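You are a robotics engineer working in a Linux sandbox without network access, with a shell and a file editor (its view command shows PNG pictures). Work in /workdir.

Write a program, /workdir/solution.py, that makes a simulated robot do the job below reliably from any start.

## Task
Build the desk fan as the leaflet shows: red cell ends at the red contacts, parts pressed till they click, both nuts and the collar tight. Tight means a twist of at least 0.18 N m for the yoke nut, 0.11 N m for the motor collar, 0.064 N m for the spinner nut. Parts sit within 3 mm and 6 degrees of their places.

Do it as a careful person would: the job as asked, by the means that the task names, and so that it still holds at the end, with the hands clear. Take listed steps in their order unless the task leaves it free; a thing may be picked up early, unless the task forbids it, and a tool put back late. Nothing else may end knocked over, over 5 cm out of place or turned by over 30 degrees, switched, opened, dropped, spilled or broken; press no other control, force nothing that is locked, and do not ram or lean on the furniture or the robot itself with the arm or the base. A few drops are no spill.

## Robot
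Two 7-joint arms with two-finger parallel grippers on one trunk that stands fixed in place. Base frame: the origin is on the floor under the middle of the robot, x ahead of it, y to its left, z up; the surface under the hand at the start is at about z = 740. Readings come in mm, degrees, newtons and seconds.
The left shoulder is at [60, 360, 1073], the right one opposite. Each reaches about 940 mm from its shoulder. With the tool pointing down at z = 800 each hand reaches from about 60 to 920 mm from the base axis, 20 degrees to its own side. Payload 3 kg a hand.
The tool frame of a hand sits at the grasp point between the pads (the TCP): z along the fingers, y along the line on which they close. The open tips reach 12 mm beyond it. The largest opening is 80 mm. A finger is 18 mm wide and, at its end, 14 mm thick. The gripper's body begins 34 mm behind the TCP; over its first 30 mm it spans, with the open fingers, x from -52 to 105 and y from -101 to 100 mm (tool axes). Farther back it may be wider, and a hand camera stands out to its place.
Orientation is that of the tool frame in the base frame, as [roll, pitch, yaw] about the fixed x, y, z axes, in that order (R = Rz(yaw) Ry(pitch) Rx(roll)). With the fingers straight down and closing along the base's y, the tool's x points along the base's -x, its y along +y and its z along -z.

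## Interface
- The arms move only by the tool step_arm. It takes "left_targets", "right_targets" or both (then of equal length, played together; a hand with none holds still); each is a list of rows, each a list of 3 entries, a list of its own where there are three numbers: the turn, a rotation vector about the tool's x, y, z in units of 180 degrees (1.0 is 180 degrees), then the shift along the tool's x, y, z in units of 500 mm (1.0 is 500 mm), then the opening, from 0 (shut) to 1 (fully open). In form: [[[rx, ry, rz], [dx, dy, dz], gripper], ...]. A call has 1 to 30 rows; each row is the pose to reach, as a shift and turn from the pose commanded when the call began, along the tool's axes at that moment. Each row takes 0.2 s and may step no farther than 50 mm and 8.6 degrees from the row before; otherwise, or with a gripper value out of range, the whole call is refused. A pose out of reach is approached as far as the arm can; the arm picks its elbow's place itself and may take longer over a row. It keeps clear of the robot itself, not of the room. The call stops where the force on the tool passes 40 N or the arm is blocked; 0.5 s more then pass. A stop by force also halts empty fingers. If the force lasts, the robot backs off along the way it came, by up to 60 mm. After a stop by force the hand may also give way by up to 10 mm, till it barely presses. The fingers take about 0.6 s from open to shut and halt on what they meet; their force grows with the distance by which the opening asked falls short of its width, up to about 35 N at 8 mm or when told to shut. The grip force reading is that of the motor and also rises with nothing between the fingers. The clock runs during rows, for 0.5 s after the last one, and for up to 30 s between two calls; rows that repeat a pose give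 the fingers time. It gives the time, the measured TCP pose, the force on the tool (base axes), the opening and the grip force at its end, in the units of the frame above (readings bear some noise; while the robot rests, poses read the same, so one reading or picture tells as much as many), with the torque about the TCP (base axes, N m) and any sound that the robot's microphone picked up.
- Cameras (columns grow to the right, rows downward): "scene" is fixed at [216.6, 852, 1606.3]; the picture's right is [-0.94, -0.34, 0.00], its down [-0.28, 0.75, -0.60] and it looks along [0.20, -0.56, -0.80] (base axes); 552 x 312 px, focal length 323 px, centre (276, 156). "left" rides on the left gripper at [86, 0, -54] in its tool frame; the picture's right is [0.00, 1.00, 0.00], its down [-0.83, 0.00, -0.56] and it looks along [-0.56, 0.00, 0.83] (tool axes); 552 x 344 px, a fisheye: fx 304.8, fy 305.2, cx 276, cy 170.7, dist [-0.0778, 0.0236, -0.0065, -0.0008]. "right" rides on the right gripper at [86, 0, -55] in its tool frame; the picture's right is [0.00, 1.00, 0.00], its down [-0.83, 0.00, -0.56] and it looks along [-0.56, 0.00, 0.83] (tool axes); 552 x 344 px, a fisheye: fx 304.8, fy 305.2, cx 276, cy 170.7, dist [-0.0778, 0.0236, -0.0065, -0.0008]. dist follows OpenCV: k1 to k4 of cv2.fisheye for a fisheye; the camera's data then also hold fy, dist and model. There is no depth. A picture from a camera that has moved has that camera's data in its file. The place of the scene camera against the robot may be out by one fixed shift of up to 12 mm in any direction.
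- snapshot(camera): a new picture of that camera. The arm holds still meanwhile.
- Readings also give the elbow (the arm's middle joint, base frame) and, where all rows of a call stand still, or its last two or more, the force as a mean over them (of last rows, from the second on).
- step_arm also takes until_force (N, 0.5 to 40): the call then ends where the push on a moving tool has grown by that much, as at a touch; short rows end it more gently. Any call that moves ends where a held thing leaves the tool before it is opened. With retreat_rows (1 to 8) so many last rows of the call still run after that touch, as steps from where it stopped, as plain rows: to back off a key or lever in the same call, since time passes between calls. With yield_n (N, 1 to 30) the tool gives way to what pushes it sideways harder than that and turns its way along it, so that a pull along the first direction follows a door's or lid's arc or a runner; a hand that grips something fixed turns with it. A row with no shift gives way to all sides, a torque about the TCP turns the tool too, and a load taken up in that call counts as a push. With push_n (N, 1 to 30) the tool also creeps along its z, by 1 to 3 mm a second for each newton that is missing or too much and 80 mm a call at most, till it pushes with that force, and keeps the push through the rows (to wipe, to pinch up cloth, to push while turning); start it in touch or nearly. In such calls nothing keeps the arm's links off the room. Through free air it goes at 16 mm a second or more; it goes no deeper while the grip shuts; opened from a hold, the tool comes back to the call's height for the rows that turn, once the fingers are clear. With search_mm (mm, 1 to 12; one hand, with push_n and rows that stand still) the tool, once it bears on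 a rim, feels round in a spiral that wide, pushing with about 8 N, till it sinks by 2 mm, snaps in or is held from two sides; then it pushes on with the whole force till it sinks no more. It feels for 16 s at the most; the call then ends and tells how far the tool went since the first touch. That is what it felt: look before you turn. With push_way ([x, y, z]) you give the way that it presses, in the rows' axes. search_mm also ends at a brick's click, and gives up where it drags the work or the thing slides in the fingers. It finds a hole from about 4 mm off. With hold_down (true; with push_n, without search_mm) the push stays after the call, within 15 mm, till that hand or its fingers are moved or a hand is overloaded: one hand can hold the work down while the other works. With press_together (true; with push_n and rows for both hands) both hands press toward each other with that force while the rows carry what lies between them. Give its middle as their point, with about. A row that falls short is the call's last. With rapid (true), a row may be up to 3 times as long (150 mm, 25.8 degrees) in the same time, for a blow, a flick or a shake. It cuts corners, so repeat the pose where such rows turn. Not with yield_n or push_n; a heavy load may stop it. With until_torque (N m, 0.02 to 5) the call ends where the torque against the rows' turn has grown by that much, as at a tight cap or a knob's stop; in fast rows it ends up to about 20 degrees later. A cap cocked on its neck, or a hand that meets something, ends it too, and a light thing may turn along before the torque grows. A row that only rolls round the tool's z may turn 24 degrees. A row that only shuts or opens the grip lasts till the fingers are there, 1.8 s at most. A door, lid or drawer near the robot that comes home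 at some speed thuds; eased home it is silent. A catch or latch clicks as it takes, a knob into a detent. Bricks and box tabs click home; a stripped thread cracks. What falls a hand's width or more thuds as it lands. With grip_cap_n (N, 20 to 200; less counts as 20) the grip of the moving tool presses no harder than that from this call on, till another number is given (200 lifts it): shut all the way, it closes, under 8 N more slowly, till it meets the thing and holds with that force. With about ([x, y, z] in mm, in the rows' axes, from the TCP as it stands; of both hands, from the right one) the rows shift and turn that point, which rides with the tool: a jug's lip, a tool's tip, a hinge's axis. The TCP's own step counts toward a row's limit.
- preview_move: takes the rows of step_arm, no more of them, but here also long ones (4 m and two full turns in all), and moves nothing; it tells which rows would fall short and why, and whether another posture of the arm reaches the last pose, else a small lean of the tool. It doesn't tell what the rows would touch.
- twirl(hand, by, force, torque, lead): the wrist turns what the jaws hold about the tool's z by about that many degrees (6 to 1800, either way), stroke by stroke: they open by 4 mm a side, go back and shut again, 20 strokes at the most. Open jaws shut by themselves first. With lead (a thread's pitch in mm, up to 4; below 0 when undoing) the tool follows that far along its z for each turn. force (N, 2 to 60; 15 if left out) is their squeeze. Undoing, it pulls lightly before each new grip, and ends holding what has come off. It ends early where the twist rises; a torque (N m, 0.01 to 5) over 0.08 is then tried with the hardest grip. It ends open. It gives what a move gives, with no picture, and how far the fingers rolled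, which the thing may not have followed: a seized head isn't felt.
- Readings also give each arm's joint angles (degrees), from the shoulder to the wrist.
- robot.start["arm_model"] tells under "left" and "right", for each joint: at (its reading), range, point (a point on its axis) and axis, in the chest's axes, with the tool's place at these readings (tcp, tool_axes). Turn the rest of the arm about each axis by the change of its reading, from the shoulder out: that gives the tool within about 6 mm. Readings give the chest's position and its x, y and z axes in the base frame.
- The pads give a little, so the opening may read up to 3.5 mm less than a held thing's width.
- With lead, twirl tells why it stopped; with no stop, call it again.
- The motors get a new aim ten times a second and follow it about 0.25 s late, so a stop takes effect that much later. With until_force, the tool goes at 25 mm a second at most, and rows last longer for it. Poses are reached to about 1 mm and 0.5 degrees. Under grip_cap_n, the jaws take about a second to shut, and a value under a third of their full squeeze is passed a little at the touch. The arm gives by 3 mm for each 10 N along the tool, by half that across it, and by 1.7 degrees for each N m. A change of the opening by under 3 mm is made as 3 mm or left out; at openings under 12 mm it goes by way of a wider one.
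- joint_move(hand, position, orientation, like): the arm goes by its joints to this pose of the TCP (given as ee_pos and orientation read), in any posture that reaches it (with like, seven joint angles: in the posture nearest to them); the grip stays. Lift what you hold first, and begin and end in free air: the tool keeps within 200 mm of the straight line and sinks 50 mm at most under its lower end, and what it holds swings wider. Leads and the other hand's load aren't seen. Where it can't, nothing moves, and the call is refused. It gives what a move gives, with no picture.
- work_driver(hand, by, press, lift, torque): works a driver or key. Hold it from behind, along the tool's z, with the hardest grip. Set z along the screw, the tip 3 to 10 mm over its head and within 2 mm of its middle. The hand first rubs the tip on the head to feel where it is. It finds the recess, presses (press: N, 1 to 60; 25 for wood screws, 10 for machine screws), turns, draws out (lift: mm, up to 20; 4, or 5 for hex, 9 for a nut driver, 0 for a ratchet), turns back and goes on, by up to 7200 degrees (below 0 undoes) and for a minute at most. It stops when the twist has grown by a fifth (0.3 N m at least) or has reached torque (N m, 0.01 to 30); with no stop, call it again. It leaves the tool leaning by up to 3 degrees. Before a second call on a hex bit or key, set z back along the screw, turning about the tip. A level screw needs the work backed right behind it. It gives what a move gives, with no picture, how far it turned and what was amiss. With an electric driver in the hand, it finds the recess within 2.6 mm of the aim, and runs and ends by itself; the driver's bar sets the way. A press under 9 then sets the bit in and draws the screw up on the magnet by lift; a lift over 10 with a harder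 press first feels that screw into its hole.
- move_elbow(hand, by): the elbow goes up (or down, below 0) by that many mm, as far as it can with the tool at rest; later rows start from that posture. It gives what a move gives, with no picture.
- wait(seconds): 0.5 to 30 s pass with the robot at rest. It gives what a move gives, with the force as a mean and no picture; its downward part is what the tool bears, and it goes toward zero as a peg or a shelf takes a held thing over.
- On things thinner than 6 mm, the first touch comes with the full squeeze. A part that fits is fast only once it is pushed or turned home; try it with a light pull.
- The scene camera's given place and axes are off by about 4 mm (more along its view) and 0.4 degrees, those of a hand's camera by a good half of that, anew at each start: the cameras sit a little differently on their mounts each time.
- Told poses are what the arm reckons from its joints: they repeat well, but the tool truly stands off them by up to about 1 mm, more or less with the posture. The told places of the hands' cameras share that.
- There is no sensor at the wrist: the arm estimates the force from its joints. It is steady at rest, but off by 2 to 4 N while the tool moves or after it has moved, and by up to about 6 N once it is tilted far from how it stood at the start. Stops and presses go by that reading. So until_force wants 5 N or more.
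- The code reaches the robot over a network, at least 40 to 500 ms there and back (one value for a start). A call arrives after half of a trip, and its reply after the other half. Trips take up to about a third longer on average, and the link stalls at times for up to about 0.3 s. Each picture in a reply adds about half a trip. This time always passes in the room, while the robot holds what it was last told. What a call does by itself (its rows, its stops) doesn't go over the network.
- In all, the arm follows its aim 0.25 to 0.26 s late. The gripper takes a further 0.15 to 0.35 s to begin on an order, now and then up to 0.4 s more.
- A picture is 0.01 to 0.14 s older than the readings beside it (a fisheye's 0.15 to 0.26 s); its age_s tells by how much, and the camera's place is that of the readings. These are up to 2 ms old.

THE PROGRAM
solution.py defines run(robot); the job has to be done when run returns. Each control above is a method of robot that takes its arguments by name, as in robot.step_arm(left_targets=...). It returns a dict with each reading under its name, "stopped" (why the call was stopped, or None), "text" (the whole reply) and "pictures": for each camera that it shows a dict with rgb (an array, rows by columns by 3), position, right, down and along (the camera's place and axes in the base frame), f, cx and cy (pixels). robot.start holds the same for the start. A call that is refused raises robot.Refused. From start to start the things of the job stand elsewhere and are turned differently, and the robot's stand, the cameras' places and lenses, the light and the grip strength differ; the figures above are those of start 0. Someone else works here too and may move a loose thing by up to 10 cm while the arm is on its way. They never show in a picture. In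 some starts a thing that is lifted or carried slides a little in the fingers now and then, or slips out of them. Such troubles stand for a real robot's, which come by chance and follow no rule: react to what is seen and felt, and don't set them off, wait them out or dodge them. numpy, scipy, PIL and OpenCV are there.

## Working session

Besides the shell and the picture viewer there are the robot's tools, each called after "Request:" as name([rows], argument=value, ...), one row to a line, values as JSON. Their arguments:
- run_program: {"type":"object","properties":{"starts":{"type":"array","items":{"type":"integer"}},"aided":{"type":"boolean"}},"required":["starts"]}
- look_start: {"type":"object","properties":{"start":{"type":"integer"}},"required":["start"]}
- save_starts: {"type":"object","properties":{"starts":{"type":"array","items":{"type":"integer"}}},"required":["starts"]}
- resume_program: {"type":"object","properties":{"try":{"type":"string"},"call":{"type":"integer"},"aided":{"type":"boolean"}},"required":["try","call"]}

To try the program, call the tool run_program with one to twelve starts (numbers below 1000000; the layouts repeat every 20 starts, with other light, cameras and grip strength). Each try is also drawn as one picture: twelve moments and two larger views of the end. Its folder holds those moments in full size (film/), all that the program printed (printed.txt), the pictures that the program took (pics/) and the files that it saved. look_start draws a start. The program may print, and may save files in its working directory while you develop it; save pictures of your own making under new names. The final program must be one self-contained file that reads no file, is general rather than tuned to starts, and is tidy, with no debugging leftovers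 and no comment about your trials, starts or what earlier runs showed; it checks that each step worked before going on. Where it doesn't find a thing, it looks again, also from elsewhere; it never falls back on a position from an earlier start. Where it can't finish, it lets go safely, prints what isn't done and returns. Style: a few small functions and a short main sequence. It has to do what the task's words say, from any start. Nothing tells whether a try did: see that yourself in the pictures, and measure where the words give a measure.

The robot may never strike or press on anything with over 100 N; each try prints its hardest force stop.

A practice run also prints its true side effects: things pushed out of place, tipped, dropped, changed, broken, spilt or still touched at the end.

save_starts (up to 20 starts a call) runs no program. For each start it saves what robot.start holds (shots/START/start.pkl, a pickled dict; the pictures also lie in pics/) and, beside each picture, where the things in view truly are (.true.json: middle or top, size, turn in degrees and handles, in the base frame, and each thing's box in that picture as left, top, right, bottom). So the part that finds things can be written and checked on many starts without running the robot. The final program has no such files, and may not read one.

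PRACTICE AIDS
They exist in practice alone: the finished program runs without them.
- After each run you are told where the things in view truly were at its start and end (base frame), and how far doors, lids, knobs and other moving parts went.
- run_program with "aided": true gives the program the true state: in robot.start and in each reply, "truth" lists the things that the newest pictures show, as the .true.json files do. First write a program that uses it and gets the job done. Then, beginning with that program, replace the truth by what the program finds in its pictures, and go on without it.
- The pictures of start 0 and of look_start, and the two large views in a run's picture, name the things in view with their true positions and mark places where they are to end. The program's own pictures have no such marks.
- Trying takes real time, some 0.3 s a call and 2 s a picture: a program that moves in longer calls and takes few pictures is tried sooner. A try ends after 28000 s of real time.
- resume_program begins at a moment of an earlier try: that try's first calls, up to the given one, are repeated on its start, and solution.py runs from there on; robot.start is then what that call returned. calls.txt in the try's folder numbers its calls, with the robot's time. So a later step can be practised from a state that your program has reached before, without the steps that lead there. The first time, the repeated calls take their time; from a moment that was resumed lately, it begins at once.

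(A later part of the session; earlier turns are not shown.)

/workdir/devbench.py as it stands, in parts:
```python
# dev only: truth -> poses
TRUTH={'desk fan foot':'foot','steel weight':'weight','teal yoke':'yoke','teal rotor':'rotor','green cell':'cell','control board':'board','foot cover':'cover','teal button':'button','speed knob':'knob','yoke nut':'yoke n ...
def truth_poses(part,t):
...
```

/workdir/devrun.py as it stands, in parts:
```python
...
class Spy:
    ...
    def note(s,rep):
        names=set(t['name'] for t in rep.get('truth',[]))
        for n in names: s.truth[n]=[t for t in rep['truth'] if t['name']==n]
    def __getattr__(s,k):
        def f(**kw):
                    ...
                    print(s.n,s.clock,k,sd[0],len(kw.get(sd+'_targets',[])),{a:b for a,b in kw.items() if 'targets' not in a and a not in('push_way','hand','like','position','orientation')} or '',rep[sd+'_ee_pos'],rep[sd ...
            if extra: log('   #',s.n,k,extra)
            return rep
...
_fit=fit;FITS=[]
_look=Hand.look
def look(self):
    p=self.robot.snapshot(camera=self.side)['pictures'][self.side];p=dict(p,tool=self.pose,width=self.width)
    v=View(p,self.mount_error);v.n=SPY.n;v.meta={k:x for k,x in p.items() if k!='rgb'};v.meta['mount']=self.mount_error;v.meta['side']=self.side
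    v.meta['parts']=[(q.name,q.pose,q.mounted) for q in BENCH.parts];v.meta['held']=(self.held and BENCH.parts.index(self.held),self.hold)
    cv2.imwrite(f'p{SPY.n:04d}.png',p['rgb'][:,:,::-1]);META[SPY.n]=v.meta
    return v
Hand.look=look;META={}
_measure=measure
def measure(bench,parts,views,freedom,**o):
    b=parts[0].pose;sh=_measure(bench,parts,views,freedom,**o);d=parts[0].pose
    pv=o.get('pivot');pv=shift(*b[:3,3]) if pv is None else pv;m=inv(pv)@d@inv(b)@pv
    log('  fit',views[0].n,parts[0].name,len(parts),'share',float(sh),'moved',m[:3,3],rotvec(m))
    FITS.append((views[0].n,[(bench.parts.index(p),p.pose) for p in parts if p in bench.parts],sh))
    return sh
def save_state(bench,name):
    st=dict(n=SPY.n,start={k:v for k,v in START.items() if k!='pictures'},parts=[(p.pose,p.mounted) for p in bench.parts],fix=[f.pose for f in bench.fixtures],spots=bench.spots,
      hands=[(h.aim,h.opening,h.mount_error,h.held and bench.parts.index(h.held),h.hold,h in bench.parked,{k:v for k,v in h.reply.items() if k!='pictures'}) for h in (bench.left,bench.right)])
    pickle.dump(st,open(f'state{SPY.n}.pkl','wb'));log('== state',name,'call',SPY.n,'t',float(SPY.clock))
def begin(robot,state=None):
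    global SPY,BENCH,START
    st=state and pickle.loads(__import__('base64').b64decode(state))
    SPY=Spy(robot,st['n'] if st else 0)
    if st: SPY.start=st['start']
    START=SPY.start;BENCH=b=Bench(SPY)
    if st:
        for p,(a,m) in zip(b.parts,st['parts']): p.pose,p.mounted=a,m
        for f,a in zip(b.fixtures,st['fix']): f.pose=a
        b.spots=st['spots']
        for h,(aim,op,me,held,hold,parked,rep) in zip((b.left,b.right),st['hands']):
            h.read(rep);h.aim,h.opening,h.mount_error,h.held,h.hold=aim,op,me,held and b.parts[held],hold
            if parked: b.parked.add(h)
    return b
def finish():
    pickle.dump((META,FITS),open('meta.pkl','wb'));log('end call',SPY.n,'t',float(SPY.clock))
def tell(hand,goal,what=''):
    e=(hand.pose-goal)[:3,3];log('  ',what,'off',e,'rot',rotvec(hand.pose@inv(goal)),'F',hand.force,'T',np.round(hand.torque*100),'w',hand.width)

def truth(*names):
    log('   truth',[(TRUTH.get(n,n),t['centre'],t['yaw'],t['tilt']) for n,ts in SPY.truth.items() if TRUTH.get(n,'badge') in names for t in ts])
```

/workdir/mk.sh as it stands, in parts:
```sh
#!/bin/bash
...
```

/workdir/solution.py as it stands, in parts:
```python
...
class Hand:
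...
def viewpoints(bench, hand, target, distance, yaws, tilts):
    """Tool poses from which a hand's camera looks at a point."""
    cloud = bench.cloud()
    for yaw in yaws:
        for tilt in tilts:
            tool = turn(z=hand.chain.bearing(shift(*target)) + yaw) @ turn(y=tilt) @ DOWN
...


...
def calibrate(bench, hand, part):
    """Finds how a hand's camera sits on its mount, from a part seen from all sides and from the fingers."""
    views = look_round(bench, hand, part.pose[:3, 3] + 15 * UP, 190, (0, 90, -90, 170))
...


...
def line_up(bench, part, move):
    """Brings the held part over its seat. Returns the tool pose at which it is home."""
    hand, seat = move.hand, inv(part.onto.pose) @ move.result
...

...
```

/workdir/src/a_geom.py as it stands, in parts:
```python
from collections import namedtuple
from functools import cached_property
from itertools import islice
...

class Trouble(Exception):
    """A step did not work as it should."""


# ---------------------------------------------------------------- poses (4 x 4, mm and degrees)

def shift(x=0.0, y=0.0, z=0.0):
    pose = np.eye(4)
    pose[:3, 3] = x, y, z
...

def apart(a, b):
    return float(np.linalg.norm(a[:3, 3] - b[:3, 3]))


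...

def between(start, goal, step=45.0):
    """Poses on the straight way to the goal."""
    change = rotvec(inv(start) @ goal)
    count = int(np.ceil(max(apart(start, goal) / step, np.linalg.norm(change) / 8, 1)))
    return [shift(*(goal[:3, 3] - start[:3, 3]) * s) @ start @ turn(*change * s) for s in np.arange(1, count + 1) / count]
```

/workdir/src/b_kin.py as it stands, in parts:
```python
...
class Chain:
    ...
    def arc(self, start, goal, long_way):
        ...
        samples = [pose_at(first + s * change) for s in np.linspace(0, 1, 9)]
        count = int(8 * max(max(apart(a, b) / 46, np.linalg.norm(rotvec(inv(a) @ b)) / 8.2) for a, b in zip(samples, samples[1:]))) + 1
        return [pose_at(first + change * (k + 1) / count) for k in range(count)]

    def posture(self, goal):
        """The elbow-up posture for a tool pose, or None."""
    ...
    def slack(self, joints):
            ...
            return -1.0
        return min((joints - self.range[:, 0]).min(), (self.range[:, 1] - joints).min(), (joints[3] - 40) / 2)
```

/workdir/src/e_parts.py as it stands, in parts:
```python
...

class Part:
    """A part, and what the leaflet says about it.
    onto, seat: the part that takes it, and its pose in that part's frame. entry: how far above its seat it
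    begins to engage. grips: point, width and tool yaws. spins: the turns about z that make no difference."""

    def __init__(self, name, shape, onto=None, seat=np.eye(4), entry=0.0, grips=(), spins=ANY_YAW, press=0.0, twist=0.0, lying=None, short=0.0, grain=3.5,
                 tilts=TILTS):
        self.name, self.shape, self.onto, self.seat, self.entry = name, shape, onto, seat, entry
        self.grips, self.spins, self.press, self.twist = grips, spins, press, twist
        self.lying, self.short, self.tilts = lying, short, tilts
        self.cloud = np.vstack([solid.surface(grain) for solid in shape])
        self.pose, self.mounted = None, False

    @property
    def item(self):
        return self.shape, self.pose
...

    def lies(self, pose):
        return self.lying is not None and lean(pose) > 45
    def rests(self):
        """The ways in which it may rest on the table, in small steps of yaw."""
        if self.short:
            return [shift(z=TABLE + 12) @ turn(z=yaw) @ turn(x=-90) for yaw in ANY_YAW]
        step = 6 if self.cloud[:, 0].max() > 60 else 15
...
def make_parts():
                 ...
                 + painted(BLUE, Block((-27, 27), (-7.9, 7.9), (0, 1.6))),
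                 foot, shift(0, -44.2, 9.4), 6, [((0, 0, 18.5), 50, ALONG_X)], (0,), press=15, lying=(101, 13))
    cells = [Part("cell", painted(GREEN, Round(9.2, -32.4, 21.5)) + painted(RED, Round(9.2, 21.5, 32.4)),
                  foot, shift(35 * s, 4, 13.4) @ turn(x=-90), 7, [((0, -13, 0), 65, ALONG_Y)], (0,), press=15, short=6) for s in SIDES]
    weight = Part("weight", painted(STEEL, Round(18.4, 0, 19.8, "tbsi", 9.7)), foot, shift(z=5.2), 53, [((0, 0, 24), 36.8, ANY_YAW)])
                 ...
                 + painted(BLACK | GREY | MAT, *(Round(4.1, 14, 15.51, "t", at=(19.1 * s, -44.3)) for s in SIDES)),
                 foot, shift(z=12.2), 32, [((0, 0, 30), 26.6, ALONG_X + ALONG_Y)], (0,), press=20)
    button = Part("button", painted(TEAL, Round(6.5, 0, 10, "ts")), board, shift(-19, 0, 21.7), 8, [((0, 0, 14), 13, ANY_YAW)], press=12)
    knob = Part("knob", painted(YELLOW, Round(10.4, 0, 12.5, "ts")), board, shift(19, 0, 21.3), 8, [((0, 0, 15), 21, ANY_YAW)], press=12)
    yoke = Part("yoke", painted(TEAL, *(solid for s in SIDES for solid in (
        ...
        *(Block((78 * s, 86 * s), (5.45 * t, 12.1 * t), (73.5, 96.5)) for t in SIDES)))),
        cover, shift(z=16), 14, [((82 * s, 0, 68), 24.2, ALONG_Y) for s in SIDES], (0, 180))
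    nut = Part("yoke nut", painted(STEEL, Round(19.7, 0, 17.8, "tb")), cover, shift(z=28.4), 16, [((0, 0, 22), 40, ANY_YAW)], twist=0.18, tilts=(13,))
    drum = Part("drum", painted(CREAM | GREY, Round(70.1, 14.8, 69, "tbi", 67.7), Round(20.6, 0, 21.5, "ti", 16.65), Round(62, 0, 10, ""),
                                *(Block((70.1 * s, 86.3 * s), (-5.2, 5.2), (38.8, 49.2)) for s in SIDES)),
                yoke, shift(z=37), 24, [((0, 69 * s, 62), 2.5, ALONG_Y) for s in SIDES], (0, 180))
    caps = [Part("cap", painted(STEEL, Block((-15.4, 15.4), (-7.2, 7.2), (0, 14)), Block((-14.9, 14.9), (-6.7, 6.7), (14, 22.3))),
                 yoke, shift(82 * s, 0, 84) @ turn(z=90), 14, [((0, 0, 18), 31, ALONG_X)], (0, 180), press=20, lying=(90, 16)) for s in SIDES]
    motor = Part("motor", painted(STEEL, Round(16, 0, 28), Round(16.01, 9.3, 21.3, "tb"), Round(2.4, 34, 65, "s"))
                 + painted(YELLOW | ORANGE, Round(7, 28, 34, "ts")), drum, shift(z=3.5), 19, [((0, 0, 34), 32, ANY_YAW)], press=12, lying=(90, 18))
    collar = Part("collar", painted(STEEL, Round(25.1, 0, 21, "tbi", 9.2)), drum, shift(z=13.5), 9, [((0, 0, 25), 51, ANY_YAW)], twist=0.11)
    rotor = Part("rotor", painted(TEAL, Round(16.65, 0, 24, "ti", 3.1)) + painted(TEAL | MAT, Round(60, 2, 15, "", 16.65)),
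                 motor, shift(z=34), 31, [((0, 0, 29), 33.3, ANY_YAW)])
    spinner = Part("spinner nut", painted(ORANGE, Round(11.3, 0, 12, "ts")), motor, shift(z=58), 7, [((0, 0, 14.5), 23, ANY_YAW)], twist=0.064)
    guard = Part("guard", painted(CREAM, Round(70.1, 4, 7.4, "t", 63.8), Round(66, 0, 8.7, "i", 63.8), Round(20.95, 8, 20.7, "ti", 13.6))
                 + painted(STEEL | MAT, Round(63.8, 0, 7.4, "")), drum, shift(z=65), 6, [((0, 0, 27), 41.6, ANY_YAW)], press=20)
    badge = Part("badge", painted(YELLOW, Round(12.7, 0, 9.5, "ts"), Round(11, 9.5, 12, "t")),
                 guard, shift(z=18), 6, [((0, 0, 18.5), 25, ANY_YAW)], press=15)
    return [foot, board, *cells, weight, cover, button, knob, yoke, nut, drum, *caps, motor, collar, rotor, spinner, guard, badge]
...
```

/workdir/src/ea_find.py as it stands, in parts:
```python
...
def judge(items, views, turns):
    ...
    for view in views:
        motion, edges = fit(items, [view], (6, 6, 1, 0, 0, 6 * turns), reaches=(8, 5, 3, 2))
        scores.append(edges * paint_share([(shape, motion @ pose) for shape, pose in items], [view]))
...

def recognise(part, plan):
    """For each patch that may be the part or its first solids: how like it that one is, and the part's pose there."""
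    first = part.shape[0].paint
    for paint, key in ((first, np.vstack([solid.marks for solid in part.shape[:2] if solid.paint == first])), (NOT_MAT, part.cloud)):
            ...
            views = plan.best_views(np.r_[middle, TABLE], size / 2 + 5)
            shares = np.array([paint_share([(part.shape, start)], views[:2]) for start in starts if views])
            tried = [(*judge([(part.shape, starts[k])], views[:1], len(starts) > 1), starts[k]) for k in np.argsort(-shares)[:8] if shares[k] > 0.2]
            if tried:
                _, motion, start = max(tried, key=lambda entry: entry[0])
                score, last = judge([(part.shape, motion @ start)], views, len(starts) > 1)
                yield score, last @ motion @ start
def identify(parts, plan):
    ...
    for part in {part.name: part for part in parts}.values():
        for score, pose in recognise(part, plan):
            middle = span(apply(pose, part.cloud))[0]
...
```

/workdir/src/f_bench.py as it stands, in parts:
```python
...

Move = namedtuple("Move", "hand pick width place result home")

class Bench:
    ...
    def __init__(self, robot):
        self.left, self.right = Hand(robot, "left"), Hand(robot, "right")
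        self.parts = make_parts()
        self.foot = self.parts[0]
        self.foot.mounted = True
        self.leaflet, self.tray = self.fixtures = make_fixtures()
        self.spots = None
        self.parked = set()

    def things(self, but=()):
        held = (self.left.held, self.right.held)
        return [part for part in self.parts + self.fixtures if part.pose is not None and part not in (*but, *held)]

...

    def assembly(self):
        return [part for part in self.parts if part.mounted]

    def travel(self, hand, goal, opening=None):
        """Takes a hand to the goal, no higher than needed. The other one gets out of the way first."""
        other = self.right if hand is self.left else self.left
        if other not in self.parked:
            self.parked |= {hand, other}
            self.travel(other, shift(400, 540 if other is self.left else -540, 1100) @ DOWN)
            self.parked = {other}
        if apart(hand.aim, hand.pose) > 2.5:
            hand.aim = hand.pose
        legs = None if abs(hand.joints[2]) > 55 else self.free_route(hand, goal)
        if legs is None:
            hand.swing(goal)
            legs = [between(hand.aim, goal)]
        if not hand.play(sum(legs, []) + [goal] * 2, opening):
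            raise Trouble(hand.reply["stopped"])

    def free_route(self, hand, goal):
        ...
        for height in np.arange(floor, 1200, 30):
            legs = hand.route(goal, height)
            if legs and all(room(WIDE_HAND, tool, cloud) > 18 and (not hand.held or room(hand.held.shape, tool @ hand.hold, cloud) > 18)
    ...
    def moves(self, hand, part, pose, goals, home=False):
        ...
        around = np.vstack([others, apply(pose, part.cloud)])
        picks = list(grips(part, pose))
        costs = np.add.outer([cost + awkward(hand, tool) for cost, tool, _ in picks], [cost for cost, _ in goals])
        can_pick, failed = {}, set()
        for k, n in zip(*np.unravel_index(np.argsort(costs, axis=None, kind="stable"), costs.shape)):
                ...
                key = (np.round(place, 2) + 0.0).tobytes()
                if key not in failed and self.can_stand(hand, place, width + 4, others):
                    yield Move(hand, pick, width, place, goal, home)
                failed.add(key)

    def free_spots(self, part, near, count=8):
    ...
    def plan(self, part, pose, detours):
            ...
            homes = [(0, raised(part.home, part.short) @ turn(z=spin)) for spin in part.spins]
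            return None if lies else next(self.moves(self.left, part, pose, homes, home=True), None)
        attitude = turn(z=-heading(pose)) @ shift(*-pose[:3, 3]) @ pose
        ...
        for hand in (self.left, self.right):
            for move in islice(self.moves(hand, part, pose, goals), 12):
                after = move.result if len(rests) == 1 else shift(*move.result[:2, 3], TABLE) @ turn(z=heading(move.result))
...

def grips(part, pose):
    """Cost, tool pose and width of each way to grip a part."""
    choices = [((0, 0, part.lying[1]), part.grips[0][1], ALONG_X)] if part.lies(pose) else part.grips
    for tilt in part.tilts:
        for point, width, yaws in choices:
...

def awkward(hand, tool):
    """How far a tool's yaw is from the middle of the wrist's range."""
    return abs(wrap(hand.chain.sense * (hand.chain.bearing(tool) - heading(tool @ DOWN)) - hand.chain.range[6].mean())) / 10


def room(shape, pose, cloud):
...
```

```bash
cd /workdir && mkdir -p old && cp -r src old/src_ctx4 && python3 - <<'EOF'
def sub(path, *pairs):
    s=open(path).read()
    for a,b in pairs:
        assert s.count(a)==1,(path,a,s.count(a))
        s=s.replace(a,b)
    open(path,'w').write(s)

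sub('src/a_geom.py',('''class Trouble(Exception):
    """A step did not work as it should."""
''','''class Trouble(Exception):
    """A step did not work as it should."""


def check(condition, trouble):
    if not condition:
        raise Trouble(trouble)
'''),('''def apart(a, b):
    return float(np.linalg.norm(a[:3, 3] - b[:3, 3]))
''','''def at_height(pose, z):
    return raised(pose, z - pose[2, 3])


def apart(a, b):
    return float(np.linalg.norm(a[:3, 3] - b[:3, 3]))


def angle_between(a, b):
    return float(np.linalg.norm(rotvec(inv(a) @ b)))
'''),('''def between(start''','''def upright(tool):
    return shift(*tool[:3, 3]) @ turn(z=swing_and_twist(tool)[1]) @ DOWN


def rolls(tool, angle):
    """Poses that roll a tool about its own axis."""
    count = int(np.ceil(abs(angle) / 23.5))
    return [tool @ turn(z=angle * (k + 1) / count) for k in range(count)]


def between(start'''))

sub('src/b_kin.py',('np.linalg.norm(rotvec(inv(a) @ b)) / 8.2','angle_between(a, b) / 8.2'),
('''    def posture(self, goal):''','''    def route(self, joints, start, goal, height):
        """Poses that lead up to a height, round to the goal and down, if the arm can follow them."""
        first, last = at_height(start, height), at_height(goal, height)
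        for rise, over in ((first, last), (upright(first), upright(last))):
            for long_way in (False, True):
                across = between(first, rise)[:-1] + self.arc(rise, over, long_way) + between(over, last)[:-1]
                legs = between(start, first), without_pauses([first, rise, *across, last]), between(last, goal)
                if self.track(sum(legs, []), joints) is not None:
                    return legs
        return None

    def posture(self, goal):'''),
('''(joints[3] - 40) / 2)
''','''(joints[3] - 40) / 2)

    def strain(self, tool):
        """How awkward a tool pose is: the wrist rolled far or nearly straight, or the elbow swung aside."""
        joints = self.posture(tool)
        if joints is None:
            return np.inf
        return abs(joints[6] - self.range[6].mean()) / 10 + 2 * max(0, 18 - joints[5]) + abs(joints[2]) / 3
'''))
sub('src/b_kin.py',('''                across = between(first, rise)[:-1] + self.arc(rise, over, long_way) + between(over, last)[:-1]
                legs = between(start, first), without_pauses([first, rise, *across, last]), between(last, goal)
''','''                across = between(first, rise) + self.arc(rise, over, long_way) + between(over, last)
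                legs = between(start, first), across, between(last, goal)
'''))
sub('src/a_geom.py',('''np.linalg.norm(change) / 8, 1)))''','''np.linalg.norm(change) / 8) - 1e-6))'''),
('''for s in np.arange(1, count + 1) / count]''','''for s in np.linspace(0, 1, count + 1)[1:]]'''))

sub('src/e_parts.py',('''    begins to engage. grips: point, width and tool yaws. spins: the turns about z that make no difference."""

    def __init__(self, name, shape, onto=None, seat=np.eye(4), entry=0.0, grips=(), spins=ANY_YAW, press=0.0, twist=0.0, lying=None, short=0.0, grain=3.5,
                 tilts=TILTS):
        self.name, self.shape, self.onto, self.seat, self.entry = name, shape, onto, seat, entry
        self.grips, self.spins, self.press, self.twist = grips, spins, press, twist
        self.lying, self.short, self.tilts = lying, short, tilts
        self.cloud = np.vstack([solid.surface(grain) for solid in shape])
        self.pose, self.mounted = None, False
''','''    begins to engage. grips: point, width and tool yaws. spins: the turns about z that make no difference.
    clicks: it is pressed home. short: the fingers leave it so far above its seat, and their tips press it.
    lying: its tilt when it lies on its side, and where to grip it then. beds: the heights of a rod's axis."""

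    def __init__(self, name, shape, onto=None, seat=np.eye(4), entry=0.0, grips=(), spins=ANY_YAW,
                 clicks=False, short=0.0, thread=None, lying=None, beds=(), grain=3.5):
        self.name, self.shape, self.onto, self.seat, self.entry = name, shape, onto, seat, entry
        self.grips, self.spins, self.clicks, self.short, self.thread = grips, spins, clicks, short, thread
        self.lying, self.beds = lying, beds
        self.cloud = np.vstack([solid.surface(grain) for solid in shape])
        self.pose, self.riders = None, []
'''),('''    def lies(self, pose):''','''    def items(self, pose):
        """Its shape at a pose, with the shapes of all that is mounted on it."""
        return [(self.shape, pose)] + [(rider.shape, pose @ inv(self.pose) @ rider.pose) for rider in self.riders]

    def move_to(self, pose):
        for rider in self.riders:
            rider.pose = pose @ inv(self.pose) @ rider.pose
        self.pose = pose

    def lies(self, pose):'''),
('''        if self.short:
            return [shift(z=TABLE + 12) @ turn(z=yaw) @ turn(x=-90) for yaw in ANY_YAW]''','''        if self.beds:
            return [shift(z=TABLE + bed) @ turn(z=yaw) @ turn(x=-90) for bed in self.beds for yaw in ANY_YAW]'''),
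('''class Part:''','''Thread = namedtuple("Thread", "twist length turns push")


class Part:'''),
('(0,), press=15, lying=(101, 13))','(0,), clicks=True, lying=(101, 13))'),
('(0,), press=15, short=6)','(0,), clicks=True, short=6, beds=(13.5, 9.2))'),
('ALONG_X + ALONG_Y)], (0,), press=20)','ALONG_X + ALONG_Y)], (0,), clicks=True)'),
('13, ANY_YAW)], press=12)','13, ANY_YAW)], clicks=True)'),
('21, ANY_YAW)], press=12)','21, ANY_YAW)], clicks=True)'),
('cover, shift(z=16), 14,','cover, shift(z=17), 14,'),
('cover, shift(z=28.4), 16, [((0, 0, 22), 40, ANY_YAW)], twist=0.18, tilts=(13,))','foot, shift(z=41.6), 17,\n               [((0, 0, 22), 40, ANY_YAW)], thread=Thread(0.18, 7.6, 6.2, 14))'),
('yoke, shift(z=37), 24,','yoke, shift(z=36), 24,'),
('shift(82 * s, 0, 84) @ turn(z=90), 14, [((0, 0, 18), 31, ALONG_X)], (0, 180), press=20,','shift(82 * s, 0, 85.5) @ turn(z=90), 14, [((0, 0, 18), 31, ALONG_X)], (0, 180), clicks=True,'),
('ANY_YAW)], press=12, lying=(90, 18))','ANY_YAW)], clicks=True, lying=(90, 18))'),
('drum, shift(z=13.5), 9, [((0, 0, 25), 51, ANY_YAW)], twist=0.11)','drum, shift(z=14), 9,\n                  [((0, 0, 26.5), 51, ANY_YAW)], thread=Thread(0.11, 4.6, 3.1, 11))'),
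('motor, shift(z=58), 7, [((0, 0, 14.5), 23, ANY_YAW)], twist=0.064)','motor, shift(z=58), 8,\n                   [((0, 0, 16.5), 23, ANY_YAW)], thread=Thread(0.064, 5.5, 6.2, 8))'),
('41.6, ANY_YAW)], press=20)','41.6, ANY_YAW)], clicks=True)'),
('guard, shift(z=18), 6, [((0, 0, 18.5), 25, ANY_YAW)], press=15)','guard, shift(z=17), 6, [((0, 0, 17.5), 25, ANY_YAW)], clicks=True, short=2.5)'))

sub('src/ea_find.py',('(6, 6, 1, 0, 0, 6 * turns)','(6, 6, 0, 0, 0, 6 * turns)'),
('''def recognise(part, plan):
    """For each patch that may be the part or its first solids: how like it that one is, and the part's pose there."""
    first''','''def recognise(part, plan, last_seen):
    """How like the part each fitting patch is, and each place where it was last seen, with its pose there."""
    for pose in last_seen:
        middle, size = span(apply(pose, part.cloud))
        views = plan.best_views(np.r_[middle, TABLE], size / 2 + 5)
        if views:
            score, motion = judge(part.items(pose), views, len(part.rests()) > 1)
            yield score, motion @ pose
    first'''),
('paint_share([(part.shape, start)], views[:2])','paint_share(part.items(start), views[:2])'),
('judge([(part.shape, starts[k])], views[:1]','judge(part.items(starts[k]), views[:1]'),
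('judge([(part.shape, motion @ start)], views,','judge(part.items(motion @ start), views,'),
('''        for score, pose in recognise(part, plan):''','''        last_seen = [twin.pose for twin in parts if twin.name == part.name and twin.pose is not None]
        for score, pose in recognise(part, plan, last_seen):'''))

sub('src/f_bench.py',('"hand pick width place result home")','"cost hand pick width place result home")'),
('''        self.left, self.right = Hand(robot, "left"), Hand(robot, "right")
        self.parts = make_parts()
        self.foot = self.parts[0]
        self.foot.mounted = True
        self.leaflet, self.tray = self.fixtures = make_fixtures()
        self.spots = None
        self.parked = set()

    def things(self, but=()):
        held = (self.left.held, self.right.held)
''','''        self.left, self.right = self.hands = Hand(robot, "left"), Hand(robot, "right")
        self.parts = make_parts()
        self.foot = self.parts[0]
        self.leaflet, self.tray = self.fixtures = make_fixtures()
        self.spots, self.parked = None, set()
        self.surveys = self.setbacks = 0

    def things(self, but=()):
        held = [hand.held for hand in self.hands]
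'''),
('''    def assembly(self):
        return [part for part in self.parts if part.mounted]

''',''),
('''        other = self.right if hand is self.left else self.left
        if other not in self.parked:
            self.parked |= {hand, other}
            self.travel(other, shift(400, 540 if other is self.left else -540, 1100) @ DOWN)
            self.parked = {other}
        if apart(hand.aim, hand.pose) > 2.5:
            hand.aim = hand.pose
        legs = None if abs(hand.joints[2]) > 55 else self.free_route(hand, goal)
        if legs is None:
            hand.swing(goal)
            legs = [between(hand.aim, goal)]
        if not hand.play(sum(legs, []) + [goal] * 2, opening):
            raise Trouble(hand.reply["stopped"])
''','''        self.park(self.right if hand is self.left else self.left)
        self.parked.discard(hand)
        self.lead(hand, goal, opening)

    def park(self, hand):
        if hand not in self.parked:
            self.lead(hand, shift(400, 540 if hand is self.left else -540, 1100) @ DOWN)
            self.parked.add(hand)

    def lead(self, hand, goal, opening=None):
        """Leads a hand along a free route; by its joints where there is none or the arm falls short."""
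        if apart(hand.aim, hand.pose) > 2.5:
            hand.aim = hand.pose
        legs = self.free_route(hand, goal) if hand.held or abs(hand.joints[2]) < 50 else None
        if legs:
            check(hand.play(sum(legs, []) + [goal] * 2, opening), "the arm was stopped on its way")
        if not legs or not hand.is_at(goal):
            hand.swing(goal)
            check(hand.play(between(hand.aim, goal) + [goal] * 2, opening) and hand.is_at(goal), "the arm did not get there")
'''),
('legs = hand.route(goal, height)','legs = hand.chain.route(hand.joints, hand.aim, goal, height)'),
('''        picks = list(grips(part, pose))
        costs = np.add.outer([cost + awkward(hand, tool) for cost, tool, _ in picks], [cost for cost, _ in goals])
''','''        picks = list(grips(part, pose, (0,) if home and part.thread else TILTS))
        chance = np.random.default_rng(self.setbacks).uniform(0, 15 * self.setbacks, len(picks))
        costs = np.add.outer(chance + [cost + hand.chain.strain(tool) for cost, tool, _ in picks], [cost for cost, _ in goals])
'''),
('''                if key not in failed and self.can_stand(hand, place, width + 4, others):
                    yield Move(hand, pick, width, place, goal, home)
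                failed.add(key)
''','''                if key not in failed and self.can_stand(hand, place, width + 4, others) and can_carry(hand.chain, pick, place):
                    yield Move(costs[k, n] + hand.chain.strain(place), hand, pick, width, place, goal, home)
                failed.add(key)
'''),
('''            return None if lies else next(self.moves(self.left, part, pose, homes, home=True), None)''',
'''            return None if lies else next(iter(handiest(self.moves(self.left, part, pose, homes, home=True))), None)'''),
('for move in islice(self.moves(hand, part, pose, goals), 12):','for move in handiest(self.moves(hand, part, pose, goals)):'),
('''def grips(part, pose):''','''def handiest(moves):
    return sorted(islice(moves, 14), key=lambda move: move.cost)


def can_carry(chain, pick, place):
    return chain.route(chain.posture(pick), pick, place, max(pick[2, 3], place[2, 3]) + 90) is not None


def grips(part, pose, tilts):'''),
('for tilt in part.tilts:','for tilt in tilts:'),
('''def awkward(hand, tool):
    """How far a tool's yaw is from the middle of the wrist's range."""
    return abs(wrap(hand.chain.sense * (hand.chain.bearing(tool) - heading(tool @ DOWN)) - hand.chain.range[6].mean())) / 10


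''',''))
EOF
cat > src/c_hand.py <<'EOF'


Hold = namedtuple("Hold", "part pose width")
GIVE = 0.38


class Hand:
    """One arm with its gripper and camera. All goals are tool poses in the base frame."""

    def __init__(self, robot, side):
        self.robot, self.side = robot, side
        self.chain = Chain(robot.start["arm_model"][side], np.array(robot.start["chest position"]))
        self.mount_error, self.clicks = np.eye(4), 0
        self.held = self.hold = self.held_width = self.way_back = None
        self.read(robot.start)
        self.aim = self.pose
        self.opening = 80.0 if self.width > 78 else 0.0

    def listen(self, reply):
        self.clicks += (reply.get("heard") or "").count("snap")
        return reply

    def read(self, reply):
        value = lambda name: np.array(reply[f"{self.side}_{name}"], float)
        self.pose = shift(*value("ee_pos"))
        self.pose[:3, :3] = Rotation.from_euler("xyz", value("orientation"), degrees=True).as_matrix()
        self.joints, self.width = value("joint angles"), float(value("gripper_width"))
        self.force, self.torque = value("ft_force"), value("torque")
        return self.listen(reply)

    def is_at(self, goal):
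        return apart(self.pose, goal) < 4 and angle_between(self.pose, goal) < 2.5

    def check_hold(self):
        if self.held and self.opening == 0 and self.width < 0.6 * self.held_width:
            part, self.held = self.held, None
            part.pose = part.rested(self.pose @ self.hold)
            raise Trouble(f"the {part.name} slipped out of the fingers")

    def play(self, poses, opening=None, **options):
        """Runs through the poses, one a row, and tells whether it came to their end."""
        openings = np.broadcast_to(self.opening if opening is None else np.clip(opening, 0, 80), len(poses))
        for first in range(0, len(poses), 30):
            batch = list(zip(poses, openings))[first:first + 30]
            rows = [[(rotvec(step) / 180).tolist(), (step[:3, 3] / 500).tolist(), float(width) / 80]
                    for pose, width in batch for step in [inv(self.aim) @ pose]]
            stopped = self.read(self.robot.step_arm(**{f"{self.side}_targets": rows}, **options))["stopped"]
            last, self.opening = batch[-1]
            self.aim = self.pose if stopped or "search_mm" in options else shift(*last[:3, 3]) @ turn(*rotvec(last))
            if "push_n" in options and not stopped:
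                self.aim = at_height(self.aim, self.pose[2, 3] - GIVE * max(self.force[2], 0))
            self.check_hold()
            if stopped:
                return False
        return True

    def go(self, goal, rest=0, **options):
        return self.play((between(self.aim, goal) or [goal]) + [goal] * rest, **options)

    def rise(self, by, **options):
        return self.go(raised(self.aim, by), **options)

    def grip(self, opening):
        self.play([self.aim], opening)

    def push(self, force, rows=5, **options):
        """Pushes straight down for a while."""
        self.play([self.aim] * rows, push_n=force, push_way=(-self.aim[2, :3]).tolist(), **options)

    def eased(self):
        """The aim at which the hand stays where it is without pushing."""
        return at_height(self.aim, self.pose[2, 3])

    def lower(self, goal, force=9):
        """Goes to the goal or as far as a touch lets it. A touch that is only felt once doesn't count."""
        for _ in range(4):
            before = self.pose
            if self.go(goal, until_force=force):
                return True
            if apart(before, self.pose) < 0.8:
                break
        return False

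    def approach(self, goal):
        """Comes down on the goal gently, and on the last bit makes up for what the arm lags behind its aim."""
        return self.lower(raised(goal, 7)) and self.lower(goal @ inv(self.pose) @ self.aim)

    def swing(self, goal):
        """Goes by the joints, high over the table, into the elbow-up posture above the goal."""
        over = at_height(goal, max(HIGH, goal[2, 3]))
        joints = self.chain.posture(over)
        check(joints is not None, "a pose is out of reach")
        self.aim = self.pose
        self.rise(max(0, HIGH - self.aim[2, 3]))
        angles = Rotation.from_matrix(over[:3, :3]).as_euler("xyz", degrees=True)
        reply = self.read(self.robot.joint_move(hand=self.side, position=over[:3, 3].tolist(), orientation=angles.tolist(), like=joints.tolist()))
        self.aim = self.pose if reply["stopped"] else over
        self.check_hold()

    def look(self):
        picture = self.listen(self.robot.snapshot(camera=self.side))["pictures"][self.side]
        return View(dict(picture, tool=self.pose, width=self.width), self.mount_error)
EOF
sed -i '/^Hold = /d' src/c_hand.py
cat > src/g_work.py <<'EOF'


# ---------------------------------------------------------------- looking

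def measure(bench, part, views, freedom, least=0.0, starts=(), paints=False, reaches=(10, 6, 4, 3, 2), **options):
    """Corrects a part's pose from pictures, beginning at that pose and at other starts.

    The best fit counts; it has to show at least so much of the part's edges, or of its edges and paints."""
    others = [thing.item for thing in bench.things([part, *part.riders]) if apart(thing.pose, part.pose) < 250]
    others += [(hand.held.shape, hand.pose @ hand.hold) for hand in bench.hands if hand.held not in (None, part)]
    fits = []
    for start in (part.pose, *starts):
        motion, share = fit(part.items(start), views, freedom, others, reaches=reaches, **options)
        fits.append((share * (paint_share(part.items(motion @ start), views, others) if paints else 1), motion @ start))
    score, pose = max(fits, key=lambda entry: entry[0])
    check(score >= least, f"the {part.name} is not where it should be")
    part.move_to(pose)
    return score


def on_table(part, spread):
    """The freedom of a part that slides and turns on the table."""
    return spread, spread, 0, 0, 0, spread * (len(part.rests()) > 1)


def viewpoints(bench, hand, target, distance, yaws):
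    """Tool poses from which a hand's camera looks at a point."""
    cloud = bench.cloud()
    for yaw in yaws:
        for tilt in (10, 25, -10, 40):
            tool = turn(z=hand.chain.bearing(shift(*target)) - hand.chain.sense * yaw) @ turn(y=tilt) @ DOWN
            tool = shift(*(target - apply(tool, CAMERA + distance * GAZE))) @ tool
            if bench.can_stand(hand, raised(tool, -25), 80, cloud):
                yield tool
                break


def look_round(bench, hands, target, distance, count):
    """Pictures of a point from several sides, by the first of the hands that can take enough."""
    yaws = (0, 90, -90, 170, 45, -45) if count > 2 else (60, -40, 0, 120, -90)
    choices = [(hand, list(islice(viewpoints(bench, hand, target, far, yaws), count))) for far in (distance, distance + 50) for hand in hands]
    hand, tools = max(choices, key=lambda choice: min(len(choice[1]), 2 + count // 4))
    check(tools, "there is no room to look")
    views = []
    for tool in sorted(tools, key=lambda tool: hand.chain.posture(tool)[6]):
        bench.travel(hand, tool, 80)
        views.append(hand.look())
    return views


def survey(bench):
    """Looks over the whole table, each time from other places, and finds the foot and all loose things."""
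    aside, views = np.array([(0, 0), (-35, 45), (20, -40)][bench.surveys % 3]), []
    bench.surveys += 1
    for hand, rows in ((bench.right, (-260, 0)), (bench.left, (250, 520))):
        for y, way in zip(rows, (1, -1)):
            for x, tilt in ((370, 30), (520, 25), (670, 18))[::way]:
                tool = shift(*(x, y) + aside, HIGH) @ turn(y=tilt) @ DOWN
                if hand.chain.slack(hand.chain.posture(tool)) > 3:
                    bench.travel(hand, tool, 80)
                    views.append(hand.look())
    plan = Plan(views)
    bench.leaflet.pose = find_leaflet(plan)
    plan.area = plan.bound(bench.leaflet.pose)
    bench.spots = plan.grid[::12, ::12][ndimage.binary_erosion(plan.area, iterations=30)[::12, ::12]][:, :2]
    found = identify([part for part in bench.parts if part not in bench.foot.riders], plan)
    for part, pose in found.items():
        part.move_to(pose)
    cells = [pose for part, pose in found.items() if part.beds]
    if len(cells) == 2 and apart(*cells) < 50:
        bench.tray.pose = shift(*(cells[0] + cells[1])[:2, 3] / 2, TABLE) @ turn(z=heading(cells[0]))


def all_rests(part):
    """All ways in which a part may rest where it is."""
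    middle = span(apply(part.pose, part.cloud))[0]
    return [shift(*(middle - span(apply(rest, part.cloud))[0])) @ rest for rest in part.rests()]


def calibrate(bench, hand, part):
    """Finds how a hand's camera sits on its mount, from a part seen from all sides and from the fingers."""
    check(part.pose is not None, f"the {part.name} was not found")
    views = look_round(bench, [hand], part.pose[:3, 3] + 15 * UP, 190, 4)
    loose = 2.5, 2.5, 2.5, 0.3, 0.3, 0.3
    measure(bench, part, views, on_table(part, 5), mount_freedom=loose, reaches=(16, 12, 8))
    measure(bench, part, views, on_table(part, 3), starts=all_rests(part), paints=True)
    measure(bench, part, views, on_table(part, 3), 0.7, mount_freedom=loose, reaches=(8, 6, 4, 3, 2, 2))
    hand.mount_error = inv(views[0].told) @ views[0].pose


def inspect(bench, part):
    """Looks closely at a loose part, to be sure that it is there and how it lies."""
    check(part.pose is not None, f"the {part.name} was not found")
    views = look_round(bench, bench.hands, apply(part.pose, part.cloud).mean(0), 130 + np.ptp(part.cloud, axis=0).max() / 2, 3 if part.lying else 2)
    measure(bench, part, views, on_table(part, 5), 0.3, all_rests(part), paints=True, reaches=(14, 9, 5, 3, 2))
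    return views


def follow_foot(bench, views, turned=0.0):
    """Finds the foot with all that is on it again, after it may have slid a little or turned clockwise."""
    starts = [bench.foot.pose @ turn(z=-angle) for angle in np.arange(6, turned + 3, 6)]
    measure(bench, bench.foot, views, on_table(bench.foot, 3), 0.4, starts, reaches=(12, 8, 5, 3, 2))


# ---------------------------------------------------------------- taking and putting down

def pick(bench, part, move, views):
    hand, grip = move.hand, inv(part.pose) @ move.pick
    bench.travel(hand, raised(move.pick, 55), move.width + 2 * GAP)
    view = hand.look()
    measure(bench, part, [view], on_table(part, 2), 0.25, paints=True)
    tool = part.pose @ grip
    hand.approach(tool)
    check(apart(hand.pose, tool) < 2.5, f"the fingers met something on their way to the {part.name}")
    hand.grip(0)
    check(abs(hand.width - move.width + 0.8) < 2.6 and hand.width > 1, f"the fingers missed the {part.name}")
    measure(bench, part, [hand.look()], on_table(part, 1), reaches=(6, 4, 3, 2))
    hand.held, hand.hold, hand.held_width = part, inv(hand.pose) @ part.pose, hand.width
    hand.way_back = move._replace(place=hand.pose, result=part.pose, home=False)
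    hand.rise(30)


def release(hand):
    hand.held = None
    eased = hand.eased()
    hand.go(eased)
    hand.grip(max(hand.width + 7, 14))
    hand.rise(40)


def put_down(bench, move):
    hand, part = move.hand, move.hand.held
    bench.travel(hand, raised(move.place, 25))
    hand.approach(move.place)
    part.pose = move.result
    release(hand)


def fetch(bench, part):
    """Takes a part with the left hand as it is needed, if need be by way of other places on the table."""
    for _ in range(5):
        views = inspect(bench, part)
        move = next(filter(None, (bench.plan(part, part.pose, detours) for detours in range(3))), None)
        check(move, f"there is no way to grip the {part.name}")
        pick(bench, part, move, views)
        if move.home:
            return move
        put_down(bench, move)
    raise Trouble(f"the {part.name} would not stand up")


# ---------------------------------------------------------------- mounting

def line_up(bench, part, move):
    """Brings the held part over its seat. Returns the tool pose at which it is home."""
    hand, seat = move.hand, inv(part.onto.pose) @ move.result
    bench.travel(hand, raised(move.place, part.entry + 22))
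    view, part.pose = hand.look(), hand.pose @ hand.hold
    measure(bench, part, [view], (0.1, 0.2, 0.5, 0.1, 0.25, 0.1), 0.3, pivot=hand.pose)
    hand.hold = inv(hand.pose) @ part.pose
    measure(bench, bench.foot, [view], (0.5, 0.5, 0, 0, 0, 0.1), 0.25, reaches=(5, 3, 2))
    goal = part.onto.pose @ seat @ inv(hand.hold)
    hand.approach(raised(goal, part.entry + 2))
    return goal


def sink(hand, goal, within):
    """Lowers the held part until it is within some height of its seat; on a rim it feels for the hole."""
    gap = lambda: hand.pose[2, 3] - goal[2, 3]
    hand.lower(raised(goal, -3), 7)
    for _ in range(4):
        before = gap()
        if gap() > within:
            hand.push(10)
        if before - gap() < 0.8:
            break
    if gap() > within:
        hand.push(12, search_mm=4)
    check(gap() <= within, f"the {hand.held.name} does not go in")


def press(hand):
    """Pushes harder and harder until there is a click."""
    for force in (12, 18, 24, 30):
        if not hand.clicks:
            hand.push(force)


def press_with_tips(hand, part, tool):
    top = apply(part.home, part.cloud)[:, 2].max()
    tool = shift(*part.home[:2, 3], top + 12) @ shift(*-tool[:3, 3]) @ tool
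    hand.go(raised(tool, part.short + 15), opening=0)
    hand.lower(raised(tool, -2), 7)
    check(hand.pose[2, 3] - tool[2, 3] < part.short + 3, f"the {part.name} lies askew")
    press(hand)
    hand.rise(50)


def set_in(bench, part, move):
    """Sets the held part on its seat, and presses it home if it is one that clicks."""
    hand = move.hand
    goal = line_up(bench, part, move)
    hand.clicks = 0
    if part.short:
        hand.lower(goal, 7)
        check(hand.pose[2, 3] - goal[2, 3] < 3, f"the {part.name} does not go in")
    else:
        sink(hand, goal, 3.5 if part.clicks else 2)
        if part.clicks:
            press(hand)
    part.pose = raised(goal @ hand.hold, -part.short)
    release(hand)
    if part.short:
        press_with_tips(hand, part, goal)
    check(hand.clicks or not part.clicks, f"the {part.name} did not click")


def stroke_window(bench, hand, part):
    """The tool pose and the angle of the longest stroke for which there is room round a nut."""
    point, width, _ = part.grips[0]
    cloud, angles = bench.cloud([part]), np.arange(0, 360, 2)
    tools = [part.home @ shift(*point) @ DOWN @ turn(z=angle) for angle in angles]
    free = np.array([comes_down(raised(tool, -1.5), width + 9, cloud) for tool in tools])
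    for stroke in (70, 46, 26, 22):
        room_for = ndimage.minimum_filter1d(free, stroke // 2 + 4, mode="wrap")
        middles = [tools[k] for k in np.flatnonzero(room_for & np.roll(room_for, 1) | room_for & (stroke < 26))]
        middles = [tool for tool in middles if hand.chain.strain(tool) < np.inf]
        for middle in sorted(middles, key=hand.chain.strain):
            ends = [middle @ turn(z=side * stroke / 2) for side in SIDES]
            if all(bench.can_stand(hand, end, width + 9, cloud) for end in ends):
                return ends[0], stroke
    raise Trouble(f"there is no room to turn the {part.name}")


def look_at_nut(bench, hand, part, turned):
    """Lifts the hand off a nut and follows the foot. Returns how far the nut is above its seat."""
    hand.rise(70, rest=2)
    view = hand.look()
    follow_foot(bench, [view], turned)
    measure(bench, part, [view], (0, 0, 2, 0, 0, 0), reaches=(6, 4, 3, 2))
    return part.pose[2, 3] - part.home[2, 3]


def screw_on(bench, part, move):
    """Turns a nut down in strokes. The hand pushes as it turns, which holds the foot against the twist."""
    hand, thread, opening = move.hand, part.thread, move.width + 9
    start, angle = stroke_window(bench, hand, part)
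    goal = line_up(bench, part, move._replace(place=start, result=shift(*part.home[:3, 3]) @ turn(z=heading(start @ hand.hold))))
    sink(hand, raised(goal, thread.length), 2.5)
    part.pose, hand.held = raised(part.home, thread.length), None
    bench.foot.riders.append(part)
    readings, twists = [], [0.0]
    for count in range(1, int(1.5 * thread.turns * 360 / angle) + 10):
        firm = twists[-1] > 0.14
        turned = min(angle, 26) if firm else angle
        hand.play([hand.aim] * (5 if firm else 3) + rolls(hand.aim, turned), 0, push_n=thread.push if firm else 6)
        check(abs(hand.width - move.width) < 4, f"the fingers missed the {part.name}")
        readings.append(hand.torque[2])
        twists.append(readings[-1] - np.median(readings))
        log('  stroke', count, 'firm' * firm, 'Tz', readings[-1], twists[-1], 'z', hand.pose[2, 3], hand.force, hand.width)
        eased = hand.eased()
        if twists[-1] <= 0.14 and count % 6:
            back = rolls(eased, -turned)
            hand.play([eased] * 2 + back + between(back[-1], start), [0] + [opening] * (len(back) + 1 + len(between(back[-1], start))))
            continue
        hand.play([eased] * 2, [0, opening])
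        height = look_at_nut(bench, hand, part, turned if twists[-1] > 0.14 else 0)
        log('  height', height); truth(part.name, 'foot')
        if min(twists[-3:-1]) > 0.14 and min(twists[-2:]) > thread.twist + 0.12:
            return check(height < 2, f"the {part.name} is tight too early")
        start, angle = stroke_window(bench, hand, part)
        bench.travel(hand, raised(start, 70))
        check(hand.approach(start), f"the fingers met something on their way to the {part.name}")
    raise Trouble(f"the {part.name} does not get tight")


def confirm(bench, part):
    """Looks at the fan as it is now, to follow the foot and to see that the new part is in its place."""
    if part not in bench.foot.riders:
        bench.foot.riders.append(part)
    top = max(apply(thing.pose, thing.cloud)[:, 2].max() for thing in (bench.foot, *bench.foot.riders))
    views = look_round(bench, [bench.left], np.r_[bench.foot.pose[:2, 3], top - 25], 185, 2)
    follow_foot(bench, views)
    height = part.pose[2, 3]
    measure(bench, part, views, (0.5, 0.5, 1, 0, 0, 1.0 * (part.spins != ANY_YAW)), reaches=(5, 3, 2))
    log('  seat', part.name, (inv(part.onto.pose) @ part.pose)[:3, 3], round(wrap(heading(inv(part.home) @ part.pose), 180), 1))
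    part.pose = at_height(part.pose, part.home[2, 3])


def mount(bench, part):
    move = fetch(bench, part)
    (screw_on if part.thread else set_in)(bench, part, move)
    confirm(bench, part)


# ---------------------------------------------------------------- the job

def let_go(bench):
    """Puts back what a hand holds, and lifts the hands off the work."""
    for hand in bench.hands:
        hand.aim = hand.eased() if hand.force[2] < 4 else hand.aim
        if hand.held:
            hand.grip(0)
            hand.rise(45)
            put_down(bench, hand.way_back)
        elif hand not in bench.parked:
            release(hand)


def insist(bench, step, *things):
    """Does a step. After a setback it lets go, looks over the table anew and tries again."""
    for bench.setbacks in range(7):
        try:
            if bench.setbacks:
                let_go(bench)
                survey(bench)
            return step(bench, *things)
        except (Trouble, bench.left.robot.Refused) as trouble:
            print(f"Setback: {trouble}")
    raise Trouble("too many setbacks")


def find_all(bench):
    if not bench.setbacks:
        survey(bench)
    missing = [part.name for part in bench.parts if part.pose is None]
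    check(not missing or bench.setbacks > 1, f"not found: {', '.join(missing)}")
EOF
cat > src/z_main.py <<'EOF'


def run(robot):
    bench = Bench(robot)
    to_do = bench.parts[1:]
    try:
        insist(bench, find_all)
        insist(bench, calibrate, bench.right, bench.parts[-2])
        insist(bench, calibrate, bench.left, bench.foot)
        insist(bench, find_all)
        while to_do:
            insist(bench, mount, to_do[0])
            to_do.pop(0)
    except Trouble:
        print("Not done:", ", ".join(part.name for part in to_do))
    for step in (let_go, lambda bench: bench.park(bench.left)):
        with suppress(Trouble, robot.Refused):
            step(bench)
EOF
sed -i 's/^from functools/from contextlib import suppress\nfrom functools/' src/a_geom.py
python3 - <<'EOF'
s=open('/workdir/devrun.py').read()
a=s.index('_look=Hand.look');b=s.index('def finish')
s=s[:a]+'''_look=Hand.look
def look(self):
    p=self.listen(self.robot.snapshot(camera=self.side))['pictures'][self.side];p=dict(p,tool=self.pose,width=self.width)
    v=View(p,self.mount_error);v.n=SPY.n;v.meta={k:x for k,x in p.items() if k!='rgb'};v.meta['mount']=self.mount_error;v.meta['side']=self.side
    v.meta['parts']=[(q.name,q.pose,q in BENCH.foot.riders) for q in BENCH.parts];v.meta['held']=(self.held and BENCH.parts.index(self.held),self.hold)
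    v.meta['truth']=SPY.fresh
    META[SPY.n]=v.meta
    return v
Hand.look=look;META={}
_measure=measure
def measure(bench,part,views,freedom,*a,**o):
    import sys
    who=sys._getframe(1).f_code.co_name;b=part.pose;t=time.time()
    least=a[0] if a else o.pop('least',0);keep=[(p,p.pose) for p in (part,*part.riders)]
    sh=_measure(bench,part,views,freedom,0,*a[1:],**o);d=part.pose
    pv=o.get('pivot');pv=shift(*b[:3,3]) if pv is None else pv;m=inv(pv)@d@inv(b)@pv
    log('  fit',who,views[0].n,part.name,len(part.riders) or '','share',float(sh),'moved',m[:3,3],rotvec(m),f'{time.time()-t:.0f}s' if time.time()-t>3 else '',err(part,views[-1]))
    for v in views: FITS.append((v.n,[(bench.parts.index(p),p.pose) for p in (part,*part.riders)],sh))
    if sh<least:
        for p,q in keep: p.pose=q
        raise Trouble(f"the {part.name} is not where it should be")
    return sh
def centre(part,pose=None):
    c=(part.cloud.min(0)+part.cloud.max(0))/2;return apply(part.pose if pose is None else pose,c)
def err(part,view):
    ts=[t for t in view.meta['truth'] if TRUTH.get(t['name'])==part.name]
    if not ts: return ''
    c=centre(part);t=min(ts,key=lambda t:np.linalg.norm(c-t['centre']))
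    return f"err {c-t['centre']}"+(f" y{wrap(heading(part.pose)-t['yaw'],90):.1f}" if part.spins!=ANY_YAW else '')+(f" tilt{t['tilt']}" if t['tilt'] else '')
_print=print
def print(*a,**k):
    if not k: log('!!',*a)
    _print(*a,**k)
_fetch,_pick,_mount=fetch,pick,mount
def pick(b,part,move,*a):
    tl=lambda T:round(np.degrees(np.arcsin(T[2,0])))
    log(' pick',part.name,move.hand.side,'tilt',tl(move.pick),tl(move.place),'home' if move.home else move.place[:2,3]);_pick(b,part,move,*a);log('   width',move.hand.width)
def mount(b,part):
    save_state(b,'before '+part.name)
    try: _mount(b,part)
    except Trouble: log(traceback.format_exc().splitlines()[-7:-1:2] if 0 else '');raise
HK=('aim','opening','mount_error','hold','held_width','clicks','pose','joints','width','force','torque')
def save_state(bench,name):
    ix=lambda p:p and bench.parts.index(p)
    st=dict(n=SPY.n,start={k:v for k,v in START.items() if k!='pictures'},parts=[p.pose for p in bench.parts],riders=[ix(p) for p in bench.foot.riders],fix=[f.pose for f in bench.fixtures],spots=bench.spots,
      surveys=bench.surveys,hands=[({k:getattr(h,k) for k in HK},ix(h.held),h in bench.parked) for h in bench.hands])
    pickle.dump(st,open(f'state{SPY.n}.pkl','wb'));log('== state',name,'call',SPY.n,'t',float(SPY.clock))
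    pickle.dump((META,FITS),open('meta.pkl','wb'))
def restore(b,st):
    for p,a in zip(b.parts,st['parts']): p.pose=a
    b.foot.riders=[b.parts[k] for k in st['riders']]
    for f,a in zip(b.fixtures,st['fix']): f.pose=a
    b.spots,b.surveys=st['spots'],st['surveys']
    for h,(d,held,parked) in zip(b.hands,st['hands']):
        h.__dict__.update(d);h.held=held and b.parts[held]
        if parked: b.parked.add(h)
def begin(robot,state=None):
    global SPY,BENCH,START
    st=state and pickle.loads(__import__('base64').b64decode(state))
    SPY=Spy(robot,st['n'] if st else 0)
    if st: SPY.start=st['start']
    START=SPY.start;BENCH=b=Bench(SPY)
    if st: restore(b,st)
    return b
'''+s[b:]
s=s.replace("""        names=set(t['name'] for t in rep.get('truth',[]))""","""        s.fresh=rep.get('truth',[]);names=set(t['name'] for t in rep.get('truth',[]))""")
s=s.replace("if TRUTH.get(n,'badge') in names","if TRUTH.get(n) in names")
s=s.replace("""            if extra: log(""","""            if extra.get('stopped','').endswith('touch') and len(extra)==1: extra=None
            if extra: log(""")
open('/workdir/devrun.py','w').write(s)
s=open('/workdir/devbench.py').read().replace("'fan guard':'guard'}","'fan guard':'guard','hub cap':'badge'}");open('/workdir/devbench.py','w').write(s)
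EOF
cat > full.py <<'EOF'
def run(robot):
    b=begin(robot,STATE)
    try:
        if not STATE:
            insist(b,find_all);insist(b,calibrate,b.right,b.parts[-2]);insist(b,calibrate,b.left,b.foot);insist(b,find_all)
        for part in b.parts[1:]:
            if part not in b.foot.riders: insist(b,mount,part)
        save_state(b,'done');b.park(b.left)
    except Exception: log(traceback.format_exc())
    finish()
EOF
./mk.sh full.py; ls runs/028_start41/pics | head -5
```

```text
000_left.json
000_left.png
000_right.json
000_right.png
000_scene.json
```

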